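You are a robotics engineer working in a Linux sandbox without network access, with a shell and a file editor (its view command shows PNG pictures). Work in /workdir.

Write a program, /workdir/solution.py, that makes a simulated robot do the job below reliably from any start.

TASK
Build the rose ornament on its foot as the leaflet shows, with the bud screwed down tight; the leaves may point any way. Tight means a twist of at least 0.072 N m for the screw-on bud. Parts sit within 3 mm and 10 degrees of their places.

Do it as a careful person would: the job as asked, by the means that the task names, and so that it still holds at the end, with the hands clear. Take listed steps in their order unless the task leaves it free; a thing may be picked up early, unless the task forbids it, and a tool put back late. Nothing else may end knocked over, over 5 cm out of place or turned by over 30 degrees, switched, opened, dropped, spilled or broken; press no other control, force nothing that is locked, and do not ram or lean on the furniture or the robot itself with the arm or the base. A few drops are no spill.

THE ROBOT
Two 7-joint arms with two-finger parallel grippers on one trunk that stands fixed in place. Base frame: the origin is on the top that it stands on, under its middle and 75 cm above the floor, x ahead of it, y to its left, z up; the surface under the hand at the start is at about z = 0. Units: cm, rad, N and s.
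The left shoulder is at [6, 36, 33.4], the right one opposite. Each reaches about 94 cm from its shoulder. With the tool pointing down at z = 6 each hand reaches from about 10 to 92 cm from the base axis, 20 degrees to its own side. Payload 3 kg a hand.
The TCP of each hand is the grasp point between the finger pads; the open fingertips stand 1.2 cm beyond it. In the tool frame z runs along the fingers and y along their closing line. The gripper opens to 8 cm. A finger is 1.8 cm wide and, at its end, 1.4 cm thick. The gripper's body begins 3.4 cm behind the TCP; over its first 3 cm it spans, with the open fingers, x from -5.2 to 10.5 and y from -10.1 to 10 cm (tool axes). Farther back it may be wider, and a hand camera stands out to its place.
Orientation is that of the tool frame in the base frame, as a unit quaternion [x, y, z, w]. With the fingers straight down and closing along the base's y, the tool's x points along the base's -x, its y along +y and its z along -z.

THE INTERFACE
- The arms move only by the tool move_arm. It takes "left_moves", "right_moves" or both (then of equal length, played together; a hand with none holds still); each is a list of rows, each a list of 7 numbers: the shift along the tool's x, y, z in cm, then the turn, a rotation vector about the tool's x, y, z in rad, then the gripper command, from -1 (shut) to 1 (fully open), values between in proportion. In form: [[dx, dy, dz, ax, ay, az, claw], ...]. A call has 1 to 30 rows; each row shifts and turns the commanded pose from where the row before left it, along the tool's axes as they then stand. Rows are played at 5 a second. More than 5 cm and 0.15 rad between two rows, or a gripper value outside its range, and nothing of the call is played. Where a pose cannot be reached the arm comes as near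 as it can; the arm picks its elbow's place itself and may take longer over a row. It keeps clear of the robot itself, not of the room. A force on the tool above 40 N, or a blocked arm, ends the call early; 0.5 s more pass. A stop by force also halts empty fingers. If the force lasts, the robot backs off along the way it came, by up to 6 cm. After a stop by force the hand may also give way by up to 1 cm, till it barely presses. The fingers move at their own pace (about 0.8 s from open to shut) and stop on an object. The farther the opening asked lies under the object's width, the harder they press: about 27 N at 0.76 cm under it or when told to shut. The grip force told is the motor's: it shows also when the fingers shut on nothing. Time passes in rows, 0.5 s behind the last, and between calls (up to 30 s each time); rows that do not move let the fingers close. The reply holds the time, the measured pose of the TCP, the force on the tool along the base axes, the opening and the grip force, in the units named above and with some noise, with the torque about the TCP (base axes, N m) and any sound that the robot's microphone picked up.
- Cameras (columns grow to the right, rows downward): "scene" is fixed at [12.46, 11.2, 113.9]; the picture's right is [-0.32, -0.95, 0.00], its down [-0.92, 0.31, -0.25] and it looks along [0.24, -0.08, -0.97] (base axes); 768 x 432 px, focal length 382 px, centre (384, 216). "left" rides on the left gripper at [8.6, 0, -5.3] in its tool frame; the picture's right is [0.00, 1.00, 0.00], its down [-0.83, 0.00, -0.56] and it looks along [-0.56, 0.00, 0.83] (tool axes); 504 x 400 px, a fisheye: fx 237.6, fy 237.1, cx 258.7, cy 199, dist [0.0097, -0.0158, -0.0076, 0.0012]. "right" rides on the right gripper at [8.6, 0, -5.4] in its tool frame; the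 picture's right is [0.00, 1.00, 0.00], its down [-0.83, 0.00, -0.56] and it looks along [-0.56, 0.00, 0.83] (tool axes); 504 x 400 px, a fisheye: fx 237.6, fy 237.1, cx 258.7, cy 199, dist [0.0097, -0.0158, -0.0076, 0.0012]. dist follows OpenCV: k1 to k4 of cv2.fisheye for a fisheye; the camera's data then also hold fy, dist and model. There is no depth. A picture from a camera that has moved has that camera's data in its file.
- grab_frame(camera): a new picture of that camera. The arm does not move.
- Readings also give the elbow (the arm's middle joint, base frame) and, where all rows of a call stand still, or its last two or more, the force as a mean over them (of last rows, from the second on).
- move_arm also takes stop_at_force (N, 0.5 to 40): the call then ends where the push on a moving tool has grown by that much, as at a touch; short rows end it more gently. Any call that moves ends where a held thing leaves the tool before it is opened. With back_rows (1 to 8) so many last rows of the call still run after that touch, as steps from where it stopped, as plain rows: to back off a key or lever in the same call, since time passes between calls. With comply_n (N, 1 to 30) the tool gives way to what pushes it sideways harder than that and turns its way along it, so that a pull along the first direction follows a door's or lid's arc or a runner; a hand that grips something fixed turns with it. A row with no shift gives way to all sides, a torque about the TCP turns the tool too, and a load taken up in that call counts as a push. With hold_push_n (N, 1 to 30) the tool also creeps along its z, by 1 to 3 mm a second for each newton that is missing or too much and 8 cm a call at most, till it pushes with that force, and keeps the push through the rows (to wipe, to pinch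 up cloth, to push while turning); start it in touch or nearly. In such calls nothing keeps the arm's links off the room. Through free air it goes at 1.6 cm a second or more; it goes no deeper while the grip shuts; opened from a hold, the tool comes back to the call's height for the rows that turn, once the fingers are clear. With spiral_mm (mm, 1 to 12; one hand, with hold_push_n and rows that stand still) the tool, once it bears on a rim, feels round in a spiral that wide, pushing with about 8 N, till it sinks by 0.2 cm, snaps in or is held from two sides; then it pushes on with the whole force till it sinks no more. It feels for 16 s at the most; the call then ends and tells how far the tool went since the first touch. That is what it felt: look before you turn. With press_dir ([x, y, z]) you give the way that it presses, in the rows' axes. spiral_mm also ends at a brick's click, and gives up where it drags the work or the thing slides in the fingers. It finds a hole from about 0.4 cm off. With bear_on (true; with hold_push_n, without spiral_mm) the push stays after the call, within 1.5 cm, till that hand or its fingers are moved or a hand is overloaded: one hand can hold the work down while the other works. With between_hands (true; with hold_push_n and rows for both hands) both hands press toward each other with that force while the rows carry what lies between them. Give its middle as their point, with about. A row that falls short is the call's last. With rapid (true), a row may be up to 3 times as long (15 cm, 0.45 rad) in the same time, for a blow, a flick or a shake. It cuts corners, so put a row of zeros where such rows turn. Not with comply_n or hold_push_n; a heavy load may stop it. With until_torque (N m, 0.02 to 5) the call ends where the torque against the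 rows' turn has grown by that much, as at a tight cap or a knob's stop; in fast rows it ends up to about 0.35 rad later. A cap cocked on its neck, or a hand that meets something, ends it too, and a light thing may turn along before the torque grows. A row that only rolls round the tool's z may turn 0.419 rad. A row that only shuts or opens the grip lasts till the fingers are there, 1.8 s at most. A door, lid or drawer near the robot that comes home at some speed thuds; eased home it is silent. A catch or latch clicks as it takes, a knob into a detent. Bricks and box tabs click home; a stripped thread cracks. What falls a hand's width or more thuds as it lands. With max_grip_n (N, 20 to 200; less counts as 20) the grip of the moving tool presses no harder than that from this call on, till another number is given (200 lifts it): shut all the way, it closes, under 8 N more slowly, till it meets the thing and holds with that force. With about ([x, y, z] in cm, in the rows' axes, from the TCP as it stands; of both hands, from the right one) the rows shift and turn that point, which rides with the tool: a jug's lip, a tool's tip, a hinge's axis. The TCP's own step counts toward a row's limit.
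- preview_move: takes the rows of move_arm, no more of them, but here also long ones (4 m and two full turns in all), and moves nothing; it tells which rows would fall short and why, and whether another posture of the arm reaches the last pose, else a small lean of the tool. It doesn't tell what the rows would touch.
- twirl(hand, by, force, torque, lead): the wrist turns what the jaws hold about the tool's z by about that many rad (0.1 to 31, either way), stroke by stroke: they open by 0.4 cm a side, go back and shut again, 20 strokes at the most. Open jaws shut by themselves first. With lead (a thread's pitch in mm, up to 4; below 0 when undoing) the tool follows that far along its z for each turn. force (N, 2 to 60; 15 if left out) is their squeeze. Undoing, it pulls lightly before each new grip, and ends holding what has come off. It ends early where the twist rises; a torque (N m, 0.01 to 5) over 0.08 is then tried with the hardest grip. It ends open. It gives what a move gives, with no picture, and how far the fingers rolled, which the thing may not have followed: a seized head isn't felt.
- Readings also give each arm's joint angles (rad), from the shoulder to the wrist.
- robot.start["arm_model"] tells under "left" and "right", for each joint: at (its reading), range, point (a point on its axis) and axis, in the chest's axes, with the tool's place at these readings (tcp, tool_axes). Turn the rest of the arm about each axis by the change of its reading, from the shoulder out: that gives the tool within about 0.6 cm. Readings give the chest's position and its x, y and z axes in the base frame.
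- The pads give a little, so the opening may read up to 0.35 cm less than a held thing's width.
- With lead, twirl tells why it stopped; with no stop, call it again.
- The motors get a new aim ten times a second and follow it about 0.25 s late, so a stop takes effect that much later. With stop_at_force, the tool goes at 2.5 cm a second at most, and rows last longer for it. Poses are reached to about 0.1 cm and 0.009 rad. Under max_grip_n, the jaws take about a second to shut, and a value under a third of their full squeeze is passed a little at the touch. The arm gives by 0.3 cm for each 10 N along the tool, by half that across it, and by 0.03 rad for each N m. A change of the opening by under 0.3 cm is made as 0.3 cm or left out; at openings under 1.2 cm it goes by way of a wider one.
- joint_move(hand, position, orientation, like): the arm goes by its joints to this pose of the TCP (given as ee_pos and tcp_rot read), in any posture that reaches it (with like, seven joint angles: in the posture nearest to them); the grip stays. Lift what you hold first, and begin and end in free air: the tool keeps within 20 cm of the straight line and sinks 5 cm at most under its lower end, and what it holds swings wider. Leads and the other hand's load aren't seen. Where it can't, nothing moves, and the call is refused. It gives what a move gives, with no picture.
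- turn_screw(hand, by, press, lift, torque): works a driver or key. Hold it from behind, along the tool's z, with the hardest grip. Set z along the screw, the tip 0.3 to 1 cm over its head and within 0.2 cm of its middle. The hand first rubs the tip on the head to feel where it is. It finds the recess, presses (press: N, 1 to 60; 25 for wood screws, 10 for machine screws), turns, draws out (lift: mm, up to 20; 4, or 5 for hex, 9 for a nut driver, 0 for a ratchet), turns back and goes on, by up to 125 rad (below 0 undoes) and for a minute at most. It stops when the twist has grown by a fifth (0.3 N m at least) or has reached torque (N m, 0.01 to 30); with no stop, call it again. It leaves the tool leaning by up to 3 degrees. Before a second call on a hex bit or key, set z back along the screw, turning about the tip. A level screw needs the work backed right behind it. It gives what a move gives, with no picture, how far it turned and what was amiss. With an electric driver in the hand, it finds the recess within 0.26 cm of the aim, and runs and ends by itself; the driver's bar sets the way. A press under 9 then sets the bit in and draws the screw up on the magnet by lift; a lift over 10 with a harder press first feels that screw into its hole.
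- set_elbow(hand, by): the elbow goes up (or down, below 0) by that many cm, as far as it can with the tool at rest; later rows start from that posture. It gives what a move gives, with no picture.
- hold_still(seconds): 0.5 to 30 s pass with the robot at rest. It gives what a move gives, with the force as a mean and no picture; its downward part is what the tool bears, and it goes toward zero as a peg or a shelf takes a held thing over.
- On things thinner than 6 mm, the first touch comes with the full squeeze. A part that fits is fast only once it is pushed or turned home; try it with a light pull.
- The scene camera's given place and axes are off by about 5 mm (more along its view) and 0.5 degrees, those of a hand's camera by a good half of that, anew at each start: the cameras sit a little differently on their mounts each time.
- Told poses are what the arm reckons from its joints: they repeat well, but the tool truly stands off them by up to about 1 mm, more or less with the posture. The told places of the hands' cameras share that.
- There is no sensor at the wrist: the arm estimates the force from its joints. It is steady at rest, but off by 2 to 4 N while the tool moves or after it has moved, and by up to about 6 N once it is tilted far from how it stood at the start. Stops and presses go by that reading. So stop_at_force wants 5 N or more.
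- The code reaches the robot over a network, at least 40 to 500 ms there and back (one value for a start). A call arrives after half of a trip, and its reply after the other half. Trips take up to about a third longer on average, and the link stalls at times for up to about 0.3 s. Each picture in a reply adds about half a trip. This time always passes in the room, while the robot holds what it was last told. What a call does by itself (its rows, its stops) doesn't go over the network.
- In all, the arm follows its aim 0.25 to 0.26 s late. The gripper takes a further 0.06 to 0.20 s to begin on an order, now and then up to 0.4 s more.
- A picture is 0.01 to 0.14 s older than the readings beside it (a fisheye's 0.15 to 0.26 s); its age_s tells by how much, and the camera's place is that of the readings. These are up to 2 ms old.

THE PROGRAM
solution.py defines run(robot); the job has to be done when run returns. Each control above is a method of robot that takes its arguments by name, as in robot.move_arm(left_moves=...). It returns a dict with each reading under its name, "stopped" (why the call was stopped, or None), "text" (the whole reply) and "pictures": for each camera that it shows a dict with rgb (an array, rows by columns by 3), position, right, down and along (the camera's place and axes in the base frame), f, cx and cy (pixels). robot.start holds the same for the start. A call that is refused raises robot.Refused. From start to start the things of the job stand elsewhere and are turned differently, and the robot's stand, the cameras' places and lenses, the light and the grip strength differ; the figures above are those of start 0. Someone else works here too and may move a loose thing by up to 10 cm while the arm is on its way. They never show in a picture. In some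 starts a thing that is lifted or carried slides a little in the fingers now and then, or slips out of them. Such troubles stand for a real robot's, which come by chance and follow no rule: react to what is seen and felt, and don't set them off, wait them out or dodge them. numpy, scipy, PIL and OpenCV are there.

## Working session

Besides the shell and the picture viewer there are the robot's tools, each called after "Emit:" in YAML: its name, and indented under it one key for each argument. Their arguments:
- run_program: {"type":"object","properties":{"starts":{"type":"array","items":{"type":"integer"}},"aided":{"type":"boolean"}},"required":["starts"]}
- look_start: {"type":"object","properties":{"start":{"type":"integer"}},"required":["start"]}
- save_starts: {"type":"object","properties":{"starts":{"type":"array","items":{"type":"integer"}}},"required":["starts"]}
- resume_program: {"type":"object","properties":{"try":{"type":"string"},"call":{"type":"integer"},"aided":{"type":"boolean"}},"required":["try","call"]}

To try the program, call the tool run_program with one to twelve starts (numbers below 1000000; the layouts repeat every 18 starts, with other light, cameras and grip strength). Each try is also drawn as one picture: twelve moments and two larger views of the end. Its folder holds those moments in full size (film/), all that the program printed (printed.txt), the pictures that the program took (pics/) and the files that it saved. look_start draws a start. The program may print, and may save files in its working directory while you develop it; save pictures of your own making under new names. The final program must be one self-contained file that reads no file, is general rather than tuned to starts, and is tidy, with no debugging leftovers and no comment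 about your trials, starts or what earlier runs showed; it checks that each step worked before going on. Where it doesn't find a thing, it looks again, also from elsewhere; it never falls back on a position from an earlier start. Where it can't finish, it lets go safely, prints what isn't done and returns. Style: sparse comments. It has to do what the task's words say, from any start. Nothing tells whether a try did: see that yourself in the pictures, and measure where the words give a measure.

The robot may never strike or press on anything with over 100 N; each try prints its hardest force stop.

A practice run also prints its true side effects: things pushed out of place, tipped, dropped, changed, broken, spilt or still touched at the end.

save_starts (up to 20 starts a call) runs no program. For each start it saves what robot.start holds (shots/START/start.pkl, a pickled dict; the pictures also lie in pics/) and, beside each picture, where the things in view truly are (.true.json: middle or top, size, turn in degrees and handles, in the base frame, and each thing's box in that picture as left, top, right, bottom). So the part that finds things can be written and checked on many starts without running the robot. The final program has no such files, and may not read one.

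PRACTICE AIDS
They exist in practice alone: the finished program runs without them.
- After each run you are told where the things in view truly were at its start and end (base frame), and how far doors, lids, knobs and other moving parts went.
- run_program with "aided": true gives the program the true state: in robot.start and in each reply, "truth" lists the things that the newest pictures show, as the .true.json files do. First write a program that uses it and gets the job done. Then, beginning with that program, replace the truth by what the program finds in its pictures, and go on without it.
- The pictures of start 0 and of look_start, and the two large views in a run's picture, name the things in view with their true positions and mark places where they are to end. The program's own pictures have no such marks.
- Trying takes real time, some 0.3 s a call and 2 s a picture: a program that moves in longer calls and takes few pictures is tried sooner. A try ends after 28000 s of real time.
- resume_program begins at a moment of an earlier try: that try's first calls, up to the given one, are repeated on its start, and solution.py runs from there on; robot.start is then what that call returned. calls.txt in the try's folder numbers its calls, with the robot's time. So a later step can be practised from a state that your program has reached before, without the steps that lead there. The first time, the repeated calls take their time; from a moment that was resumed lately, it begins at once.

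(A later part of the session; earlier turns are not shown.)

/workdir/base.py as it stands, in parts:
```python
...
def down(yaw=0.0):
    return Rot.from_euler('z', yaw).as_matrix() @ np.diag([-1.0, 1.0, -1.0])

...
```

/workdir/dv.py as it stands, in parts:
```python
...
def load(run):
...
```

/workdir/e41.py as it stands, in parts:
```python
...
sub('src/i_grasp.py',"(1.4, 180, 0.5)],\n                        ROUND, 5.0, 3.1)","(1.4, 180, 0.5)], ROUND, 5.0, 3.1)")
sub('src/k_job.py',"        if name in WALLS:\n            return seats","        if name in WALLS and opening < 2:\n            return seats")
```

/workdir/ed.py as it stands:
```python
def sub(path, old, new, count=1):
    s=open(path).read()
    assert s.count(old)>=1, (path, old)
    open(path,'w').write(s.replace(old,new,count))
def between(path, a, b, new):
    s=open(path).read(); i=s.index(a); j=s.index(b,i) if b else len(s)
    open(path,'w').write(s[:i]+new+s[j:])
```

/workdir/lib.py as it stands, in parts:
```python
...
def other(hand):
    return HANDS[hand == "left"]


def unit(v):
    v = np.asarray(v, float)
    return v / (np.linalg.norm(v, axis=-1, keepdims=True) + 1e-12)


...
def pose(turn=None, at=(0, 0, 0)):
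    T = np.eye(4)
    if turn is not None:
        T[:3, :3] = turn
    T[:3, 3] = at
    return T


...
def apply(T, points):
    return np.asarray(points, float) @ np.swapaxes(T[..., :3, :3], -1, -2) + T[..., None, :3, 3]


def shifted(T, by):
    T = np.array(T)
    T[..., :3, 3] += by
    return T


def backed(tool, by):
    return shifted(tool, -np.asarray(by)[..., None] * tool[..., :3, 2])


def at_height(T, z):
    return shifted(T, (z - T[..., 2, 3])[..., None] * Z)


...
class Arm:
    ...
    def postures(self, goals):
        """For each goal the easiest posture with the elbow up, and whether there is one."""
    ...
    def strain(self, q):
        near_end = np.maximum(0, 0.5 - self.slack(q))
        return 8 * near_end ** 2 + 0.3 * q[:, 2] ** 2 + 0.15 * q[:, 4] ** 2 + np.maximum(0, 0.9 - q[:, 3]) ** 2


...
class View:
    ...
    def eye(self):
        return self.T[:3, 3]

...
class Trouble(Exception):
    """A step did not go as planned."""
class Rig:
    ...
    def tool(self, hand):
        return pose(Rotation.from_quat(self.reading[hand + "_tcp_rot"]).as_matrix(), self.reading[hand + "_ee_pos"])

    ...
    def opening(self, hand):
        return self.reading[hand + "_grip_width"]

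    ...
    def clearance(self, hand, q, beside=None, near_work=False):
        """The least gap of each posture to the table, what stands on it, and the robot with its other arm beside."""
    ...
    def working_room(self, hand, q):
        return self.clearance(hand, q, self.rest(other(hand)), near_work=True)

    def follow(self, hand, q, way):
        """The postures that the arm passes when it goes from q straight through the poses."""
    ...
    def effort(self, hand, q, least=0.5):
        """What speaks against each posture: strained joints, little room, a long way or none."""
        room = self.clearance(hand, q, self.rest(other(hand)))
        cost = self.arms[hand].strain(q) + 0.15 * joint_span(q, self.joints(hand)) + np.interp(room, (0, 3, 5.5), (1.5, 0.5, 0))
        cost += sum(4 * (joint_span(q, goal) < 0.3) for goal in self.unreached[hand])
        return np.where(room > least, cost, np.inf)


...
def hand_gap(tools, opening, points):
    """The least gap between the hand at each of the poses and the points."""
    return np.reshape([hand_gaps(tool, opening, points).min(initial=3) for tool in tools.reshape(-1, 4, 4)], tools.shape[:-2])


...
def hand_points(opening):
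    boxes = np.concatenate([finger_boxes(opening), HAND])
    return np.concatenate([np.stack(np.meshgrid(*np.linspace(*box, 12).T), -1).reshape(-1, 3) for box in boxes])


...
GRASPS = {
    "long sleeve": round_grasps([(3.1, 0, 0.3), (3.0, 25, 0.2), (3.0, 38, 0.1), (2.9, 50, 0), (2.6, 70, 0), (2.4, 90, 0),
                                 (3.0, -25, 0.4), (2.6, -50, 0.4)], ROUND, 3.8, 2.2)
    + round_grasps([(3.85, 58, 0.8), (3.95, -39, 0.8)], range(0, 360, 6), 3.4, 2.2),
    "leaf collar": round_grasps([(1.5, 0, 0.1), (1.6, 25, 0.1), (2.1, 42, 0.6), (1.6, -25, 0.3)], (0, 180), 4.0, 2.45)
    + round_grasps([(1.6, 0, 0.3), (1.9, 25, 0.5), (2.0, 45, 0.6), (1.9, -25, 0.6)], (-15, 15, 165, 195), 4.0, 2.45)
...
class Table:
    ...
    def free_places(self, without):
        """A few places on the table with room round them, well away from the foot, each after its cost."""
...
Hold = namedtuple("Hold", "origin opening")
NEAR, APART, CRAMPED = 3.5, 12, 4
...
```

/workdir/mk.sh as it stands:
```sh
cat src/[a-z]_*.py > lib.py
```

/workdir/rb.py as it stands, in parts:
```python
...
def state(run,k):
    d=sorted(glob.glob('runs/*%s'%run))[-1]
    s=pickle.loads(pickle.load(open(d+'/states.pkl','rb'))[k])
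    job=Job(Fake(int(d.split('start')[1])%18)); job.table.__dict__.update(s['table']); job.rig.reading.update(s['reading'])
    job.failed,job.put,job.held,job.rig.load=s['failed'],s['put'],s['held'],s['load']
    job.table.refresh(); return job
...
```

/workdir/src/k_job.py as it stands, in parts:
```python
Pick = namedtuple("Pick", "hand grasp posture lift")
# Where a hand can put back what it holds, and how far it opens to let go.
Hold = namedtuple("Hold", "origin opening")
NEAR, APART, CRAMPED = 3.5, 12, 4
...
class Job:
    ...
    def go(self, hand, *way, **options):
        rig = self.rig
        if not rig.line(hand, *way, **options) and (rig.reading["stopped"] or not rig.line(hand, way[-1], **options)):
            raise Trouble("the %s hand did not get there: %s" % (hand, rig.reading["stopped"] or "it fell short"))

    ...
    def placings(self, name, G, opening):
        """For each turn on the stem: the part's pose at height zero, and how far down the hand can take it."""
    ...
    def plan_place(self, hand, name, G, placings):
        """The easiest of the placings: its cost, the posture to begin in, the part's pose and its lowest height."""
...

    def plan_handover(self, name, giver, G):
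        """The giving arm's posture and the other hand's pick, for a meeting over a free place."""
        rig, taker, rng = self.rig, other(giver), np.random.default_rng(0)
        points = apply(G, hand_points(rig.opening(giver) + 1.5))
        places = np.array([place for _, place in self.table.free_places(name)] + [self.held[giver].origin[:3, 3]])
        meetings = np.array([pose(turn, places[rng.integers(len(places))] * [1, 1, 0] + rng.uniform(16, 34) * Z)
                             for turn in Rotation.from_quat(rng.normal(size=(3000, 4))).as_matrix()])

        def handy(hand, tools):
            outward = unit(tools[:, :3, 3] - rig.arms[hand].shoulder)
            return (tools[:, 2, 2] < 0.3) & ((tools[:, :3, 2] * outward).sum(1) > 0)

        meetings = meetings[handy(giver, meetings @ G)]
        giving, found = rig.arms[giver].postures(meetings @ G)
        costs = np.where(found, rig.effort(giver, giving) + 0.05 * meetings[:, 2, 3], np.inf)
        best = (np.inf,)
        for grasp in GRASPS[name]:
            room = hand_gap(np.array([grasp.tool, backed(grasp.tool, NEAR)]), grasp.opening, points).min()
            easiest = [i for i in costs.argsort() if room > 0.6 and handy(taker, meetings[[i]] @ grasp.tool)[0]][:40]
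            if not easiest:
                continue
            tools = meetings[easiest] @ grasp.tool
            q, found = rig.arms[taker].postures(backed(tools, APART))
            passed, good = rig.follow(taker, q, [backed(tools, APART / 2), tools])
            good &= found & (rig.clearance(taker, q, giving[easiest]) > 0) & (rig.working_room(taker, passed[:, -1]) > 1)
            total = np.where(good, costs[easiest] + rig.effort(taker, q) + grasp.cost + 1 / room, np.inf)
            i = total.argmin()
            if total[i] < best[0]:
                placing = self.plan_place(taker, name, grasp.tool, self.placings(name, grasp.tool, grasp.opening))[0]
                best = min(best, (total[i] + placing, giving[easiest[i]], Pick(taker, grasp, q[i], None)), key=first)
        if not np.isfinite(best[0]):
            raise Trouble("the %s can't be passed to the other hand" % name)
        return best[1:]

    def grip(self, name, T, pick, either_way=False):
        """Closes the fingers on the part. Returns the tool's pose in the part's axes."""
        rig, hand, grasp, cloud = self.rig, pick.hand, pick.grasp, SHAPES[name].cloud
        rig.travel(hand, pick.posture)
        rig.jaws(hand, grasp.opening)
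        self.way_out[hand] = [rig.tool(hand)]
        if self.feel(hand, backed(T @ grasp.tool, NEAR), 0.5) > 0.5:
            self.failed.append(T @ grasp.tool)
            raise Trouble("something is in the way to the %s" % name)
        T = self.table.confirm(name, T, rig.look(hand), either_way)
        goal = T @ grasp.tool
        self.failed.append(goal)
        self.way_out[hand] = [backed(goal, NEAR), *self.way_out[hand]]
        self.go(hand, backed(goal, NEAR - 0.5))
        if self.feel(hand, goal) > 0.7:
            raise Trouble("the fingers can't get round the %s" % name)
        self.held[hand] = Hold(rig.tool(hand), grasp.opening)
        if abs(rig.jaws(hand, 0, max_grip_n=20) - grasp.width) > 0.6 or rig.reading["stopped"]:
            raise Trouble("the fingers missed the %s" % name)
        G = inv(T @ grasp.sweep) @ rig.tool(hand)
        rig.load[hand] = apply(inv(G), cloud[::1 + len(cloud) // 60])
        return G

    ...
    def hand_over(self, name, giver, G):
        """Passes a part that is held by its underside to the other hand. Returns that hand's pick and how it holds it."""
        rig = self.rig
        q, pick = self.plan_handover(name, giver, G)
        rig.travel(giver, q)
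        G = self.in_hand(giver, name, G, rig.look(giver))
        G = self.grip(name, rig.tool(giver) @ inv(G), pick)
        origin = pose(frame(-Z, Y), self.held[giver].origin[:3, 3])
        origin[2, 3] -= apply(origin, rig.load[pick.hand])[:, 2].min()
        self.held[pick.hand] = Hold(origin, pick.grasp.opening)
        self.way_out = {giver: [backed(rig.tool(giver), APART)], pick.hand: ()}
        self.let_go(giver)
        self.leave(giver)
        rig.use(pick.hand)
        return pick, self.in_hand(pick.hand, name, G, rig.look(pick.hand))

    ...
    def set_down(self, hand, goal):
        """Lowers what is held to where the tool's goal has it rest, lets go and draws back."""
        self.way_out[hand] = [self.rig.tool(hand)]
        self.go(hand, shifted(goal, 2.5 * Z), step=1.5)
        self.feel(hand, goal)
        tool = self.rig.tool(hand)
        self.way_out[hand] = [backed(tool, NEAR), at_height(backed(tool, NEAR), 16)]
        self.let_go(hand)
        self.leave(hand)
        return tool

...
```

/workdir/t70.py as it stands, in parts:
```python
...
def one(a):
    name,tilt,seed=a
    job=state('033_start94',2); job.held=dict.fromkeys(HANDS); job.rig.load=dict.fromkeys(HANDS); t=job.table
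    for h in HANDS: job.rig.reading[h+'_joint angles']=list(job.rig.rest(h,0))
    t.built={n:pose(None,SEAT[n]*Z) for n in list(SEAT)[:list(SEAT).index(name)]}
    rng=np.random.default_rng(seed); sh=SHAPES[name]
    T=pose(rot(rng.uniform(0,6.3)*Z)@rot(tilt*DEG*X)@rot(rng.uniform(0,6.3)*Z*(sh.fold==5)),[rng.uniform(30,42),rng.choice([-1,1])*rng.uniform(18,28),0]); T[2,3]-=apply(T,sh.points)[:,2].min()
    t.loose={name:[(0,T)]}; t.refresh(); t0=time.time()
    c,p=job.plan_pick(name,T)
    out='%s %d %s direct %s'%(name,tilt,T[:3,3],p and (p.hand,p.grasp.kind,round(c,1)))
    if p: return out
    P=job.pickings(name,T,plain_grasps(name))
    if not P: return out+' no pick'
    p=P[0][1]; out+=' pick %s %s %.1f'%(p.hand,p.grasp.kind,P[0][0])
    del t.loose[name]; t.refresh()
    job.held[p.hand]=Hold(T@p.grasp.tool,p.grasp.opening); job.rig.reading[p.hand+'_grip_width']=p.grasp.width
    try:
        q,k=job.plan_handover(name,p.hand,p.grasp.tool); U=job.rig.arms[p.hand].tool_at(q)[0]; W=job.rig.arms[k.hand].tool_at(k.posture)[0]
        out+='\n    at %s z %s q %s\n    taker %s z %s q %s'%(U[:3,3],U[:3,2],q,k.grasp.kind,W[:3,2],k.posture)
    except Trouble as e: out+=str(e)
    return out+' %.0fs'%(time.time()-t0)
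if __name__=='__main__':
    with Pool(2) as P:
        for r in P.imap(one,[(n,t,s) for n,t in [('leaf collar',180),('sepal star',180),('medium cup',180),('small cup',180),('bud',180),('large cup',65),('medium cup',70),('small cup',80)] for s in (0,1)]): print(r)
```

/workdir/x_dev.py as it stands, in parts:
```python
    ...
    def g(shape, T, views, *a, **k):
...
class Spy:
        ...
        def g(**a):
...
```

Emit:
run_program:
  starts: [0]
  aided: true

```text
start 0: the program ran to its end; ended at 1520 s after 731 calls; force stops 0; side effects: none; picture: runs/035_start0/film.png
truly, at the start (base frame, cm): ornament foot middle [21.7, -1.9, 8.7], turned 71.0 degrees; long stem sleeve middle [20.0, 24.7, 2.9], turned -90.0 degrees; leaf collar middle [35.8, -14.5, 1.9], turned 8.0 degrees; short stem sleeve middle [31.1, -22.7, 2.2], turned -177.0 degrees; sepal star middle [22.1, 13.6, 1.7], turned -12.0 degrees; large petal cup middle [35.8, 38.7, 3.2], turned -127.0 degrees; medium petal cup middle [35.7, -36.6, 3.1], turned -112.0 degrees; small petal cup middle [33.4, 17.1, 2.9], turned -123.0 degrees; screw-on bud middle [21.5, -15.1, 2.5], turned 1.0 degrees; glue nozzle middle [48.0, -34.5, 16.9], turned to 120.0 degrees (shut 0.0, open 120.0); glue bottle collar middle [48.0, -34.5, 15.0], turned -128.0 degrees; bird house ornament middle [50.9, -60.7, 13.8], turned -144.0 degrees; glue bottle middle [48.0, -34.5, 7.8], turned -128.0 degrees; oval sign middle [50.0, -59.5, 9.1], turned -144.0 degrees; orange middle [64.7, -52.6, 10.6], turned -41.0 degrees; orange middle [67.4, -59.1, 16.4], turned -90.0 degrees
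truly, at the end (base frame, cm): ornament foot middle [21.7, -1.8, 8.7], turned 71.0 degrees; long stem sleeve middle [21.7, -1.8, 4.8], turned -94.0 degrees; leaf collar middle [21.6, -1.8, 7.8], turned 37.0 degrees; large petal cup middle [21.4, -1.8, 15.0], turned 71.0 degrees; medium petal cup middle [21.6, -1.8, 16.1], turned -146.0 degrees; small petal cup middle [21.6, -1.8, 17.1], turned -2.0 degrees; screw-on bud middle [21.7, -1.8, 19.4], turned -137.0 degrees
truly, parts that move: glue nozzle turns from 0 (shut) to 120 (open) degrees: 120 at the start, 120 to 120 on the way, 120 at the end; thirty second key slides from 0 (shut) to 2 (open) mm: -0 at the start, -0 to -0 on the way, -0 at the end; sixty second key slides from 0 (shut) to 2 (open) mm: -0 at the start, -0 to -0 on the way, -0 at the end
```

```bash
cd /workdir; grep -av "on_stem\|measure_foot\|find_foot\|foot_shift" runs/035_start0/log.txt | grep -av "move_arm play<line\|joint_move" | cut -c1-190 | tail -n +3 | head -120
```

```text
FLIP leaf collar
   fit#3 best_rest<inspect leaf collar v[11, 12] 0.91 moved 0.10/0.1 err [-0.01 -0.04 -0.01] tilt 0/0
   fit#4 best_rest<inspect leaf collar v[11, 12] 0.42 moved 0.58/11.7 err [ 0.04 -0.07  1.31] tilt 177/0
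take leaf collar: right kind (1.6, 25) sweep 0.0/0.00 lift [ 0.   0.  10.1] q [0.54 0.03 0.   2.5  0.2  1.03 0.27]
   fit#5 confirm<grip leaf collar v[13] 0.89 moved 0.06/0.1 err [ 0.04 -0.03 -0.01] tilt 0/0
  call 57 move_arm play<jaws<grip<take [ 35.9  -14.44   2.62] F[0.9, 2.1, -1.6] M[-0.2, -0.2, 0.17] w2.45  []
plan_handover ['leaf collar', 'right']  t=0 call 61 cpu 20
Trouble: the leaf collar can't be passed to the other hand
recover []  t=0 call 61 cpu 23
survey []  t=113 call 65 cpu 23
FLIP sepal star
   fit#10 best_rest<inspect sepal star v[26, 27] 0.90 moved 0.23/0.0 err [ 0.09 -0.05 -0.02] tilt 0/0 dyaw 0
   fit#11 best_rest<inspect sepal star v[26, 27] 0.73 moved 0.27/1.5 err [ 0.09 -0.07  0.58] tilt 179/0 dyaw 0
take sepal star: right kind (1, 0) sweep 0.0/0.00 lift [ 0.   0.  10.1] q [ 1.25  0.18  0.    2.33 -0.    0.63 -1.68]
   fit#12 confirm<grip sepal star v[28] 0.86 moved 0.02/0.2 err [ 0.08 -0.04 -0.02] tilt 0/0 dyaw 0
  call 127 move_arm play<jaws<grip<take [22.1  13.28  2.53] F[0.5, 0.5, 0.4] M[-0.02, -0.35, 0.14] w6.44  []
plan_handover ['sepal star', 'right']  t=0 call 131 cpu 39
Trouble: the sepal star can't be passed to the other hand
recover []  t=0 call 131 cpu 42
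survey []  t=236 call 135 cpu 42
FLIP medium cup
   fit#17 best_rest<inspect medium cup v[39, 40] 0.84 moved 0.18/23.0 err [ 0.02 -0.04  0.02] tilt 0/0 dyaw -1
   fit#18 best_rest<inspect medium cup v[39, 40] 0.85 moved 0.18/0.2 err [ 0.02 -0.04  0.02] tilt 0/0 dyaw -0
   fit#19 best_rest<inspect medium cup v[39, 40] 0.85 moved 0.18/23.9 err [ 0.02 -0.05  0.02] tilt 0/0 dyaw 0
   fit#20 best_rest<inspect medium cup v[39, 40] 0.16 moved 2.48/40.2 err [-0.28 -0.23  1.3 ] tilt 90/0 dyaw -23
   fit#21 best_rest<inspect medium cup v[39, 40] 0.20 moved 0.56/6.2 err [ 0.37 -0.75  0.89] tilt 52/0 dyaw 12
   fit#22 best_rest<inspect medium cup v[39, 40] 0.19 moved 2.40/41.4 err [ 0.06 -0.85  1.3 ] tilt 90/0 dyaw 17
take medium cup: left kind (1, 0) sweep 0.0/0.00 lift [ 0.   0.  10.1] q [1.13 0.6  0.01 1.7  0.36 0.53 0.78]
   fit#23 confirm<grip medium cup v[41] 0.90 moved 0.09/0.1 err [-0.04 -0.1   0.03] tilt 0/0 dyaw -0
  call 198 move_arm play<jaws<grip<take [ 36.18 -32.3    5.41] F[0.9, -0.6, -0.9] M[-0.03, 0.07, -0.06] w0.43  []
plan_handover ['medium cup', 'left']  t=0 call 202 cpu 56
  -> q [-0.12  1.2   1.29  2.05 -0.73 -0.13 -2.4 ] taker (0.8, 180) [-0.93 -0.1  -0.    2.7   0.92  1.82  0.65]
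  call 206 hold_still look<look<hand_over<step [ 36.51 -27.47  29.86] F[-1.4, 0.2, -4.1] M[-0.4, -0.1, -0.16] w0.43  []
  call 207 grab_frame look<look<hand_over<step 0 FNone MNone wNone  []
  call 210 move_arm play<jaws<grip<hand_over [ 33.35 -43.17  27.04] F[2.6, 1.9, 3.6] M[-0.31, 0.45, 0.17] w7.99  []
  call 212 hold_still look<look<grip<hand_over [ 35.53 -34.98  26.39] F[2.1, 0.7, 4.0] M[-0.64, 0.37, 0.16] w7.99  []
  call 213 grab_frame look<look<grip<hand_over 0 FNone MNone wNone  []
   fit#24 confirm<grip medium cup v[44] 0.55 moved 0.07/0.0 err [-0.1  -0.02 -0.05] tilt 96/96 dyaw 24
  call 216 move_arm play<jaws<grip<hand_over [ 36.32 -31.67  26.  ] F[2.1, 0.6, 3.5] M[-0.5, 0.18, -0.11] w7.27  []
  call 217 move_arm play<jaws<let_go<hand_over [ 36.57 -27.49  29.89] F[-2.4, 1.7, -3.1] M[-0.46, -0.12, -0.01] w1.73  []
  call 224 hold_still look<look<hand_over<step [41.94 35.93 76.3 ] F[-2.2, 2.0, 0.6] M[-0.16, -0.12, 0.05] w1.73  []
  call 225 grab_frame look<look<hand_over<step 0 FNone MNone wNone  []
FLIP small cup
   fit#25 best_rest<inspect small cup v[47, 48] 0.84 moved 0.20/24.6 err [ 0.05 -0.09  0.04] tilt 0/0 dyaw -2
   fit#26 best_rest<inspect small cup v[47, 48] 0.86 moved 0.20/1.2 err [ 0.05 -0.09  0.04] tilt 0/0 dyaw -1
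   fit#27 best_rest<inspect small cup v[47, 48] 0.86 moved 0.20/22.5 err [ 0.05 -0.08  0.04] tilt 0/0 dyaw -1
   fit#28 best_rest<inspect small cup v[47, 48] 0.32 moved 0.44/0.5 err [ 0.   -0.19  0.99] tilt 90/0 dyaw -11
   fit#29 best_rest<inspect small cup v[47, 48] 0.35 moved 0.49/7.8 err [-0.27 -0.18  0.99] tilt 90/0 dyaw 6
   fit#30 best_rest<inspect small cup v[47, 48] 0.33 moved 1.22/24.8 err [-0.31  0.2   0.95] tilt 96/0 dyaw 14
take small cup: right kind (-1, 0) sweep 0.0/0.00 lift [ 0.   0.  10.1] q [1.08 0.18 0.   2.32 0.11 0.43 1.27]
   fit#31 confirm<grip small cup v[49] 0.15 moved 0.03/0.0 err [ 5.58 -5.74  0.05] tilt 0/0 dyaw -6
Trouble: the small cup has been moved
recover []  t=0 call 250 cpu 71
survey []  t=449 call 251 cpu 71
   fit#36 best_rest<inspect bud v[58, 59] 0.78 moved 0.27/2.5 err [-0.01 -0.04 -0.12] tilt 89/89
shift ['bud']  t=0 call 298 cpu 89
plan_shift ['bud']  t=0 call 298 cpu 89
  -> left (3.2, -90) rest [ 40.18 -21.43   1.62] axis [ 0.58 -0.82 -0.  ]
take bud: left kind (3.2, -90) sweep 0.0/0.00 lift [0.  0.  8.7] q [ 1.27  0.24  0.    2.3   0.02  0.58 -0.48]
   fit#37 confirm<grip bud v[60] 0.83 moved 0.13/0.4 err [-0.02 -0.16 -0.12] tilt 89/89
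  call 306 move_arm play<jaws<grip<take [ 21.54 -15.33   2.43] F[0.2, -0.1, -0.2] M[-0.01, 0.04, -0.06] w3.06  []
add ['long sleeve']  t=581 call 318 cpu 99
   fit#38 best_rest<inspect long sleeve v[63, 64] 0.92 moved 0.13/2.7 err [ 0.01 -0.1  -0.02] tilt 0/0
take long sleeve: left kind (3.95, -39) sweep 0.0/0.00 lift [ 0.   0.  10.1] q [ 0.86 -0.34 -0.07  2.87 -0.12  1.29 -3.21]
   fit#39 confirm<grip long sleeve v[65] 0.91 moved 0.10/0.1 err [ 0.06 -0.01 -0.01] tilt 0/0
  call 335 move_arm play<jaws<grip<take [20.01 24.69  4.79] F[2.2, -1.2, -0.2] M[0.12, -0.11, 0.09] w2.16  []
thread ['left', 'long sleeve']  t=624 call 344 cpu 103
add ['leaf collar']  t=0 call 352 cpu 104
   fit#43 best_rest<inspect leaf collar v[69, 70] 0.92 moved 0.15/0.1 err [ 0.07 -0.01 -0.01] tilt 0/0
   fit#44 best_rest<inspect leaf collar v[69, 70] 0.34 moved 0.38/16.7 err [-0.18 -0.08  0.37] tilt 163/0
   fit#45 best_rest<inspect leaf collar v[69, 70] 0.25 moved 0.78/21.2 err [ 0.06 -0.35  0.18] tilt 75/0
take leaf collar: left kind (1.5, 0) sweep 0.0/0.00 lift [ 0.   0.  10.1] q [ 1.04  0.34 -0.    2.08 -0.    0.71 -1.98]
   fit#46 confirm<grip leaf collar v[71] 0.89 moved 0.09/0.1 err [-0.02 -0.03 -0.01] tilt 0/0
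  call 366 move_arm play<jaws<grip<take [ 35.79 -14.42   2.42] F[-1.3, -0.5, 0.1] M[0.02, -0.24, 0.22] w2.45  []
thread ['left', 'leaf collar']  t=678 call 375 cpu 108
add ['short sleeve']  t=0 call 382 cpu 109
   fit#55 best_rest<inspect short sleeve v[75, 76] 0.94 moved 0.19/8.5 err [-0.03  0.02 -0.07] tilt 0/0
   fit#56 best_rest<inspect short sleeve v[75, 76] 0.48 moved 1.05/29.4 err [-0.11  0.22 -0.75] tilt 84/0
   fit#57 best_rest<inspect short sleeve v[75, 76] 0.47 moved 0.87/22.5 err [-0.08  0.2  -0.7 ] tilt 85/0
   fit#58 best_rest<inspect short sleeve v[75, 76] 0.58 moved 0.36/17.5 err [-0.13 -0.03 -0.16] tilt 90/0
   fit#59 best_rest<inspect short sleeve v[75, 76] 0.57 moved 0.63/30.3 err [-0.22 -0.03 -0.26] tilt 83/0
take short sleeve: left kind (2.0, 0) sweep 0.0/0.00 lift [ 0.   0.  10.1] q [ 1.17  0.47  0.    1.87 -0.    0.81 -1.48]
   fit#60 confirm<grip short sleeve v[77] 0.89 moved 0.10/0.0 err [-0.13  0.01 -0.07] tilt 0/0
  call 396 move_arm play<jaws<grip<take [ 30.97 -22.67   2.91] F[0.1, -1.0, 0.3] M[0.12, -0.08, 0.11] w2.23  []
thread ['left', 'short sleeve']  t=730 call 405 cpu 115
add ['sepal star']  t=0 call 412 cpu 116
   fit#64 best_rest<inspect sepal star v[81, 82] 0.89 moved 0.06/0.1 err [-0.39 -0.2  -0.02] tilt 180/180 dyaw 36
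   fit#65 best_rest<inspect sepal star v[81, 82] 0.69 moved 0.14/0.2 err [-0.39 -0.21 -0.81] tilt 0/180 dyaw 36
take sepal star: left kind (-0.45, 180) sweep 0.0/0.00 lift [ 2.56  3.07 13.53] q [ 1.2   0.76  0.    1.27 -0.    1.11 -1.16]
   fit#66 confirm<grip sepal star v[83] 0.86 moved 0.02/0.1 err [-0.38 -0.19 -0.01] tilt 180/180 dyaw 36
  call 428 move_arm play<jaws<grip<take [ 30.5  -36.6    2.94] F[-0.7, -1.2, 0.5] M[0.2, -0.16, 0.06] w3.02  []
plan_handover ['sepal star', 'left']  t=0 call 432 cpu 121
  -> q [ 1.15  0.51  0.01  1.71  1.75  0.72 -0.82] taker (1, -20) [-1.24  0.01 -0.    2.64  0.74  1.97  0.34]
  call 435 hold_still look<look<hand_over<add [ 30.69 -36.17  28.38] F[-0.5, 0.0, -3.7] M[-0.58, -0.03, -0.21] w3.02  []
  call 436 grab_frame look<look<hand_over<add 0 FNone MNone wNone  []
  call 439 move_arm play<jaws<grip<hand_over [ 26.68 -49.44  27.18] F[1.8, 0.8, 4.3] M[-0.68, 0.37, -0.05] w7.96  []
  call 441 hold_still look<look<grip<hand_over [ 29.46 -41.45  27.33] F[1.6, 0.6, 4.5] M[-0.68, 0.33, 0.02] w7.96  []
  call 442 grab_frame look<look<grip<hand_over 0 FNone MNone wNone  []
   fit#67 confirm<grip sepal star v[86] 0.81 moved 0.08/0.2 err [ 0.28 -0.31  0.2 ] tilt 111/111 dyaw -9
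  call 445 move_arm play<jaws<grip<hand_over [ 30.6  -38.25  27.51] F[-0.5, 2.0, 6.9] M[-0.44, 0.57, -0.15] w6.59  []
  call 446 move_arm play<jaws<let_go<hand_over [ 30.67 -36.22  28.43] F[-1.5, -0.9, -3.0] M[-0.42, 0.01, -0.21] w4.61  []
  call 450 hold_still look<look<hand_over<add [41.82 35.96 76.33] F[-1.5, 0.1, 1.7] M[0.1, -0.08, -0.01] w4.61  []
  call 451 grab_frame look<look<hand_over<add 0 FNone MNone wNone  []
thread ['right', 'sepal star']  t=829 call 458 cpu 127
add ['large cup']  t=0 call 465 cpu 128
   fit#71 best_rest<inspect large cup v[90, 91] 0.80 moved 0.34/24.6 err [0.01 0.01 0.05] tilt 1/0 dyaw -0
   fit#72 best_rest<inspect large cup v[90, 91] 0.87 moved 0.33/0.8 err [ 0.03  0.02 -0.02] tilt 0/0 dyaw -0
   fit#73 best_rest<inspect large cup v[90, 91] 0.80 moved 0.33/23.4 err [0.01 0.01 0.05] tilt 1/0 dyaw -0
take large cup: left kind (1, 0) sweep 0.0/0.00 lift [ 0.    0.   20.54] q [-0.65 -0.68 -0.01  2.82  0.53  1.25 -0.6 ]
   fit#74 confirm<grip large cup v[92] 0.85 moved 0.07/0.5 err [ 0.03 -0.04 -0.  ] tilt 0/0 dyaw -1
  call 487 move_arm play<jaws<grip<take [33.96 44.49  5.38] F[-2.4, 0.7, -0.1] M[-0.13, -0.24, 0.21] w0.43  []
thread ['left', 'large cup']  t=899 call 498 cpu 131
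add ['medium cup']  t=0 call 505 cpu 132
   fit#78 best_rest<inspect medium cup v[96, 97] 0.91 moved 0.35/23.3 err [ 0.06 -0.16  0.02] tilt 180/180 dyaw 36
   fit#79 best_rest<inspect medium cup v[96, 97] 0.91 moved 0.35/0.6 err [ 0.06 -0.16  0.02] tilt 180/180 dyaw 36
   fit#80 best_rest<inspect medium cup v[96, 97] 0.87 moved 0.33/24.6 err [ 0.06 -0.17  0.05] tilt 180/180 dyaw 36
   fit#81 best_rest<inspect medium cup v[96, 97] 0.06 moved 0.14/6.1 err [-0.84 -1.16  0.02] tilt 0/180 dyaw -5
   fit#82 best_rest<inspect medium cup v[96, 97] 0.09 moved 1.13/15.1 err [-1.54 -0.85  0.21] tilt 9/180 dyaw 13
   fit#83 best_rest<inspect medium cup v[96, 97] 0.09 moved 0.56/4.1 err [-1.28 -1.04  0.02] tilt 0/180 dyaw -18
   fit#84 best_rest<inspect medium cup v[96, 97] 0.16 moved 3.21/32.7 err [-0.98 -0.92  3.18] tilt 90/180 dyaw -1
```

```bash
cd /workdir; cat > t72.py <<'EOF'
from dv import *
V,F=load(sys.argv[1]); last={}
for i,d in enumerate(V):
    for n in sys.argv[2:]:
        t=d['truth'].get(n)
        if t and (t['centre'],t['tilt'])!=last.get(n): print(i,d['who'],d['hand'],n,t['centre'],t['yaw'],t['tilt']); last[n]=(t['centre'],t['tilt'])
EOF
python3 t72.py 035_start0 'sepal star' 'small cup' | head -20; sed -n 128,140p runs/035_start0/calls.txt | cut -c1-250;  grep -av "on_stem\|measure_foot\|find_foot\|foot_shift" runs/035_start0/log.txt | grep -av "move_arm play<line\|joint_move" | cut -c1-190 | tail -n +123 | head -40
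```

```text
0 survey<run<run left sepal star [22.1, 13.6, 1.7] -12.0 0
0 survey<run<run left small cup [33.4, 17.1, 2.9] -123.0 0
29 take<step<run right sepal star [22.2, 13.6, 13.3] -12.0 0
30 survey<run<run left sepal star [43.4, -35.7, 76.3] -85.0 37
33 survey<run<run right sepal star [43.0, -5.0, 30.3] 171.0 41
34 survey<run<run right sepal star [32.9, -11.3, 33.0] 173.0 32
35 survey<run<run right sepal star [36.0, -49.3, 34.1] -173.0 35
36 glance<measure_foot<survey right sepal star [23.5, -0.1, 21.2] 20.0 24
37 glance<measure_foot<survey right sepal star [20.9, -3.4, 21.6] -160.0 11
38 glance<measure_foot<survey right sepal star [23.1, -2.4, 21.5] -60.0 11
39 glance<inspect<step right sepal star [35.7, -30.5, 9.3] -80.0 56
40 glance<inspect<step left sepal star [42.7, -37.0, 75.7] -161.0 38
42 take<step<run left sepal star [42.7, -37.0, 75.6] -161.0 38
44 grip<hand_over<step right sepal star [34.8, -33.6, 26.5] 9.0 85
45 hand_over<step<run right sepal star [30.9, -36.4, 1.7] -66.0 180
49 grip<take<step right small cup [27.9, 22.7, 2.9] -118.0 0
84 take<add<step left sepal star [33.5, -33.2, 16.7] -66.0 180
85 hand_over<add<step left sepal star [30.0, -37.0, 27.7] 8.0 111
87 hand_over<add<step right sepal star [30.0, -37.0, 27.5] 7.0 111
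88 put_on<add<step right sepal star [22.8, -1.5, 26.0] -146.0 0
128 222.5 s move_arm
129 224.3 s move_arm
130 225.5 s hold_still
131 225.6 s grab_frame
132 231.1 s move_arm
133 233.5 s move_arm
134 234.5 s move_arm
135 236.3 s move_arm
136 239.0 s joint_move
137 241.6 s joint_move
138 242.4 s move_arm
139 244.9 s joint_move
140 247.3 s joint_move
   fit#85 best_rest<inspect medium cup v[96, 97] 0.13 moved 0.09/7.4 err [-0.46 -0.4   1.17] tilt 57/180 dyaw 27
   fit#86 best_rest<inspect medium cup v[96, 97] 0.12 moved 3.20/32.7 err [-0.64 -0.47  3.18] tilt 90/180 dyaw -16
take medium cup: left kind (0.8, 180) sweep 0.0/0.00 lift [0.   0.   6.57] q [ 0.26 -0.06 -0.    2.76  0.    0.45  0.24]
   fit#87 confirm<grip medium cup v[98] 0.88 moved 0.02/0.2 err [ 0.06 -0.18  0.01] tilt 180/180 dyaw 36
  call 522 move_arm play<jaws<grip<take [43.86 25.96  3.59] F[-1.9, -0.9, 0.8] M[0.25, -0.09, 0.06] w7.06  []
plan_handover ['medium cup', 'left']  t=0 call 526 cpu 139
  -> q [-0.22  0.2   0.    2.66  1.48  1.39 -0.85] taker (-1, 0) [0.64 0.37 0.   2.42 2.22 1.34 0.97]
  call 530 hold_still look<look<hand_over<add [43.92 25.31 15.8 ] F[-3.7, 2.9, -0.8] M[-0.24, -0.05, 0.06] w7.02  []
  call 531 grab_frame look<look<hand_over<add 0 FNone MNone wNone  []
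  call 536 move_arm play<jaws<grip<hand_over [41.23  8.4  17.72] F[1.1, 1.9, 3.7] M[-0.71, 0.23, 0.03] w1.69  []
  call 538 hold_still look<look<grip<hand_over [41.35 17.   17.64] F[1.6, 2.4, 4.1] M[-0.64, 0.23, -0.1] w1.69  []
  call 539 grab_frame look<look<grip<hand_over 0 FNone MNone wNone  []
   fit#88 confirm<grip medium cup v[101] 0.80 moved 0.17/4.2 err [ 0.13 -0.1  -0.04] tilt 103/102 dyaw -27
  call 542 move_arm play<jaws<grip<hand_over [41.35 20.78 17.57] F[0.4, 0.0, 2.8] M[-0.55, 0.3, -0.13] w0.43  []
  call 543 move_arm play<jaws<let_go<hand_over [43.95 25.38 15.82] F[-3.6, 3.1, -0.9] M[-0.28, -0.12, 0.02] w7.99  []
  call 548 hold_still look<look<hand_over<add [41.91 36.02 76.31] F[-0.9, 2.5, 1.9] M[-0.08, 0.03, -0.17] w7.99  []
  call 549 grab_frame look<look<hand_over<add 0 FNone MNone wNone  []
thread ['right', 'medium cup']  t=1009 call 556 cpu 148
add ['small cup']  t=0 call 563 cpu 149
   fit#92 best_rest<inspect small cup v[105, 106] 0.83 moved 0.48/25.5 err [ 0.09 -0.05 -0.06] tilt 0/0 dyaw -1
   fit#93 best_rest<inspect small cup v[105, 106] 0.83 moved 0.47/4.0 err [ 0.09 -0.05 -0.06] tilt 0/0 dyaw -1
   fit#94 best_rest<inspect small cup v[105, 106] 0.83 moved 0.46/23.1 err [ 0.09 -0.05 -0.06] tilt 0/0 dyaw -1
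   fit#95 best_rest<inspect small cup v[105, 106] 0.36 moved 1.11/23.5 err [ 0.28 -0.19  0.87] tilt 77/0 dyaw 12
   fit#96 best_rest<inspect small cup v[105, 106] 0.37 moved 0.98/17.6 err [ 0.26 -0.17  0.77] tilt 77/0 dyaw 12
   fit#97 best_rest<inspect small cup v[105, 106] 0.30 moved 0.46/14.2 err [-0.01 -0.23  0.99] tilt 90/0 dyaw 29
   fit#98 best_rest<inspect small cup v[105, 106] 0.40 moved 1.15/27.9 err [-0.1  -0.52  0.45] tilt 155/0 dyaw -3
   fit#99 best_rest<inspect small cup v[105, 106] 0.49 moved 0.66/15.3 err [ 0.   -0.23  1.24] tilt 163/0 dyaw 23
   fit#100 best_rest<inspect small cup v[105, 106] 0.37 moved 0.50/14.1 err [-0.15 -0.34  0.8 ] tilt 166/0 dyaw -25
take small cup: right kind (-1, 0) sweep 0.0/0.00 lift [ 0.    0.   10.21] q [ 1.11  0.39  0.    1.94  0.28  0.82 -0.14]
   fit#101 confirm<grip small cup v[107] 0.82 moved 0.10/0.1 err [ 0.12  0.05 -0.06] tilt 0/0 dyaw -1
  call 577 move_arm play<jaws<grip<take [30.48 21.3   4.96] F[-1.0, 2.0, 1.6] M[-0.39, -0.31, -0.1] w0.43  []
thread ['right', 'small cup']  t=1062 call 585 cpu 154
add ['bud']  t=0 call 592 cpu 155
   fit#105 best_rest<inspect bud v[111, 112] 0.86 moved 1.86/2.0 err [ 0.07 -0.16  0.02] tilt 90/89
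survey []  t=0 call 600 cpu 158
add ['bud']  t=0 call 644 cpu 168
   fit#117 best_rest<inspect bud v[123, 124] 0.88 moved 0.10/0.2 err [-0.03 -0.19  0.01] tilt 90/89
shift ['bud']  t=0 call 654 cpu 171
plan_shift ['bud']  t=0 call 654 cpu 171
  -> left (3.2, -90) rest [ 29.47 -25.88   1.62] axis [ 0.8  0.6 -0. ]
```

```bash
cd /workdir; python3 - <<'EOF'
from ed import *
sub('rb.py',"job.failed,job.put,job.held,job.rig.load=s['failed'],s['put'],s['held'],s['load']","job.failed,job.put,job.rig.load=s['failed'],s['put'],s['load']\n    if isinstance(s['held'],dict): job.held={h:x and Hold(*x) for h,x in s['held'].items()}")
EOF
cat > t73.py <<'EOF'
from rb import *
for k,name,kind,want in ((1,'leaf collar',(1.6,25),lambda g:g.width<1),(2,'sepal star',(1,0),lambda g:g.kind[1]==180)):
    job=state('035_start0',k); rig=job.rig; giver='right'; taker='left'
    G=next(g for g in GRASPS[name] if g.kind==kind).tool
    print(job.table.free_places(name), job.held['right'].origin[:3,3])
    rng=np.random.default_rng(0)
    points = apply(G, hand_points(rig.opening(giver) + 1.5))
    places = np.array([place for _, place in job.table.free_places(name)] + [job.held[giver].origin[:3, 3]])
    meetings = np.array([pose(turn, places[rng.integers(len(places))] * [1, 1, 0] + rng.uniform(16, 34) * Z) for turn in Rotation.from_quat(rng.normal(size=(3000, 4))).as_matrix()])
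    def handy(hand, tools):
        outward = unit(tools[:, :3, 3] - rig.arms[hand].shoulder)
        return (tools[:, 2, 2] < 0.3) & ((tools[:, :3, 2] * outward).sum(1) > 0)
    meetings = meetings[handy(giver, meetings @ G)]
    giving, found = rig.arms[giver].postures(meetings @ G)
    costs = np.where(found, rig.effort(giver, giving) + 0.05 * meetings[:, 2, 3], np.inf)
    print(len(meetings),np.isfinite(costs).sum())
    for grasp in [g for g in GRASPS[name] if want(g)][::3]:
        room = hand_gap(np.array([grasp.tool, backed(grasp.tool, NEAR)]), grasp.opening, points).min()
        e=[i for i in costs.argsort() if room > 0.6 and handy(taker, meetings[[i]] @ grasp.tool)[0]]
        if not e: print(grasp.kind,room,0); continue
        tools = meetings[e] @ grasp.tool
        q, found = rig.arms[taker].postures(backed(tools, APART))
        passed, good = rig.follow(taker, q, [backed(tools, APART / 2), tools])
        a=np.isfinite(costs[e]); b=a&found&good; c=b&(rig.clearance(taker, q, giving[e]) > 0); d=c&(rig.working_room(taker, passed[:, -1]) > 1); f=d&np.isfinite(rig.effort(taker,q))
        print(grasp.kind,round(room,1),len(e),a.sum(),b.sum(),c.sum(),d.sum(),f.sum(),rig.clearance(taker, q, giving[e])[b].max(initial=-9))
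EOF
OMP_NUM_THREADS=1 python3 t73.py
```

```text
[(np.float64(1.3767969998464622), array([46., 28.,  0.], dtype=float32)), (np.float64(2.1415047169858497), array([ 42., -22.,   0.], dtype=float32))] [ 35.91 -14.45   2.64]
1015 588
(1, 1, 0) -2.0 0
(1, 1, 50) -0.20047545 0
(1, -1, 0) 0.17500018 0
(-1, 1, 50) -2.0 0
(-1, -1, 0) -2.0 0
(-1, -1, 50) -0.20047545 0
[(np.float64(1.5974375817683946), array([44., 26.,  0.], dtype=float32)), (np.float64(1.7799725291699868), array([ 46., -24.,   0.], dtype=float32)), (np.float64(3.3330108006399684), array([ 44., -44.,   0.], dtype=float32))] [22.09 13.28  2.52]
1027 453
(-0.45, 180) 1.2 207 58 5 2 2 2 3.6345993456834984
(-0.45, 180) 2.4 207 58 6 2 2 2 3.6345993456825783
(-0.45, 180) 0.31745386 0
(-0.45, 180) -0.1 0
(-0.45, 180) 1.2 207 58 6 2 2 2 3.6345993456835037
(-0.45, 180) 2.4 207 58 6 2 2 2 3.6345993456835037
(-0.45, 180) 0.31745386 0
(-0.45, 180) -0.1 0
```

```bash
cd /workdir; cat > e42.py <<'EOF'
from ed import *
p='src/k_job.py'
between(p,'    def plan_handover','    def grip','''    def plan_handover(self, name, giver, G):
        """The giving arm's posture and the other hand's pick, for a meeting over a free part of the table."""
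        rig, table, taker, rng = self.rig, self.table, other(giver), np.random.default_rng(0)
        points = apply(G, hand_points(rig.opening(giver) + 1.5))
        rooms = [hand_gap(np.array([grasp.tool, backed(grasp.tool, NEAR)]), grasp.opening, points).min() for grasp in GRASPS[name]]
        grasps = [(grasp.cost + 1 / room, grasp) for room, grasp in zip(rooms, GRASPS[name]) if room > 0.6]
        meetings = np.tile(np.eye(4), (12000, 1, 1))
        meetings[:, :3, :3] = Rotation.from_quat(rng.normal(size=(12000, 4))).as_matrix()
        meetings[:, :3, 3] = rng.uniform((32, -36, 16), (56, 36, 36), (12000, 3))
        free = cKDTree([place[:2] for _, place in table.free_places(name)] + [self.held[giver].origin[:2, 3]])
        risks = 0.05 * meetings[:, 2, 3] + 0.15 * free.query(meetings[:, :2, 3])[0]

        def handy(hand, tools):
            return (tools[:, 2, 2] < 0.3) & (tools[:, 1, 2] * rig.arms[hand].side < 0)

        best = (np.inf,)
        for cost, grasp in sorted(grasps, key=first)[:10]:
            tried = np.flatnonzero(handy(giver, meetings @ G) & handy(taker, meetings @ grasp.tool))
            tried = tried[risks[tried].argsort()[:240]]
            if not len(tried) or cost > best[0] - 3:
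                continue
            tools = meetings[tried] @ grasp.tool
            (giving, given), (q, found) = rig.arms[giver].postures(meetings[tried] @ G), rig.arms[taker].postures(backed(tools, APART))
            passed, good = rig.follow(taker, q, [backed(tools, APART / 2), tools])
            good &= given & found & (rig.clearance(taker, q, giving) > 0) & (rig.working_room(taker, passed[:, -1]) > 1)
            cost += self.plan_place(taker, name, grasp.tool, self.placings(name, grasp.tool, grasp.opening))[0]
            total = np.where(good, cost + risks[tried] + rig.effort(giver, giving) + rig.effort(taker, q), np.inf)
            i = total.argmin()
            best = min(best, (total[i], giving[i], Pick(taker, grasp, q[i], None)), key=first)
        if not np.isfinite(best[0]):
            raise Trouble("the %s can't be passed to the other hand" % name)
        return best[1:]

''')
sub(p," or cost > best[0] - 3:",":")
sub(p,'''# Where a hand can put back what it holds, and how far it opens to let go.
Hold = namedtuple("Hold", "origin opening")''','''# What a hand holds, where it can put that back, and how far it opens to let go.
Hold = namedtuple("Hold", "name origin opening")''')
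sub(p,"Hold(rig.tool(hand), grasp.opening)","Hold(name, rig.tool(hand), grasp.opening)")
sub(p,"Hold(origin, pick.grasp.opening)","Hold(name, origin, pick.grasp.opening)")
sub(p,'''        tool = self.rig.tool(hand)
        self.way_out[hand] = [backed(tool, NEAR), at_height(backed(tool, NEAR), 16)]
''','''        tool = self.rig.tool(hand)
        # A finger that is wedged between two sepals comes free as it slides down.
        dip = shifted(tool, -0.3 * Z * (self.held[hand].name == "sepal star"))
        self.way_out[hand] = [dip, backed(tool, NEAR), at_height(backed(tool, NEAR), 16)]
''')
sub('t70.py',"Hold(T@","Hold(name,T@")
sub('t70.py',",('large cup',65),('medium cup',70),('small cup',80)] for s in (0,1)]","] for s in (0,1,2)]")
sub('t70.py',"\\n    at %s z %s q %s\\n    taker %s z %s q %s'%(U[:3,3],U[:3,2],q,k.grasp.kind,W[:3,2],k.posture)"," at %s z %s taker %s z %s strain %.1f %.1f'%(U[:3,3],U[:3,2],k.grasp.kind,W[:3,2],job.rig.arms[p.hand].strain(q[None])[0],job.rig.arms[k.hand].strain(k.posture[None])[0])")
sub('rb.py',"Hold(*x)","Hold(*(('',)*(len(x)==2)+x))")
EOF
python3 e42.py; ./mk.sh; OMP_NUM_THREADS=1 python3 t70.py
```

```text
leaf collar 180 [ 30.49 -26.13   1.98] direct None pick right (0.1, 155) 0.7 at [ 41.08 -20.33  30.41] z [-0.68  0.55 -0.48] taker (-1, -1, 0) z [-0.28 -0.88 -0.38] strain 0.1 0.4 9s
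leaf collar 180 [31.73 21.12  1.98] direct None pick left (0.1, 155) 0.6 at [32.68 19.55 29.53] z [-0.37 -0.78 -0.51] taker (1, 1, 0) z [-0.58  0.7  -0.42] strain 0.1 0.5 8s
leaf collar 180 [ 39.77 -24.     1.98] direct None pick left (0.1, 155) 0.6 at [ 39.19 -20.47  21.72] z [ 0.88 -0.37 -0.28] taker (1, 1, 0) z [-0.11  0.63 -0.77] strain 0.6 0.1 9s
sepal star 180 [ 30.49 -26.13   1.57] direct None pick left (-0.45, 180) 0.7 at [ 42.93 -20.92  20.71] z [-0.19 -0.97  0.16] taker (-1, 0) z [ 0.19  0.97 -0.16] strain 0.7 0.2 15s
sepal star 180 [31.73 21.12  1.57] direct None pick right (-0.45, 180) 1.0 at [34.12 21.33 28.34] z [-0.11  0.98 -0.15] taker (1, 0) z [ 0.11 -0.98  0.15] strain 0.7 0.1 13s
sepal star 180 [ 39.77 -24.     1.57] direct None pick right (-0.45, 180) 0.6 at [ 35.65 -22.45  29.17] z [-0.01  1.   -0.05] taker (1, 0) z [ 0.01 -1.    0.05] strain 0.3 0.8 13s
medium cup 180 [ 30.49 -26.13   4.43] direct None pick left (0.8, 180) 0.6 at [ 39.89 -24.28  29.22] z [ 0.02 -0.96 -0.29] taker (-1, 0) z [0.27 0.96 0.05] strain 0.7 0.2 15s
medium cup 180 [31.73 21.12  4.43] direct None pick right (0.8, 180) 0.9 at [34.27 24.01 30.76] z [-0.32  0.95  0.01] taker (-1, 0) z [ 0.13 -0.93 -0.34] strain 0.6 0.1 12s
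medium cup 180 [ 39.77 -24.     4.43] direct None pick right (0.8, 180) 0.4 at [ 35.63 -21.2   29.11] z [-0.01  1.   -0.05] taker (-1, 0) z [-0.19 -0.94 -0.27] strain 0.4 0.4 13s
small cup 180 [ 30.49 -26.13   4.09] direct None pick left (1.2, 180) 0.6 at [ 41.05 -20.86  33.52] z [-0.28 -0.9  -0.33] taker (1, 0) z [0.34 0.93 0.13] strain 0.4 0.4 15s
small cup 180 [31.73 21.12  4.09] direct None pick right (1.0, 155) 0.8 at [33.96 22.75 28.12] z [-0.33  0.81 -0.48] taker (-1, 0) z [ 0.07 -1.   -0.05] strain 0.4 0.1 12s
small cup 180 [ 39.77 -24.     4.09] direct None pick right (1.2, 180) 0.5 at [ 35.62 -20.8   29.09] z [-0.01  1.   -0.05] taker (-1, 0) z [ 0.03 -0.99 -0.16] strain 0.4 0.7 12s
bud 180 [ 30.49 -26.13   6.3 ] direct None pick left (1.4, 180) 1.4 at [41.92 20.18 23.92] z [ 0.4  -0.89  0.23] taker (4.2, 50) z [ 0.25  0.65 -0.72] strain 0.6 0.2 12s
bud 180 [31.73 21.12  6.3 ] direct None pick right (1.4, 180) 1.3 at [33.91 23.15 28.06] z [-0.11  0.98 -0.15] taker (4.6, 0) z [ 0.11 -0.98  0.15] strain 0.7 0.1 14s
bud 180 [ 39.77 -24.     6.3 ] direct None pick right (1.4, 180) 1.3 at [ 40.76 -21.38  19.86] z [0.14 0.96 0.25] taker (4.2, 50) z [-0.3  -0.4  -0.86] strain 0.3 0.1 14s
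```

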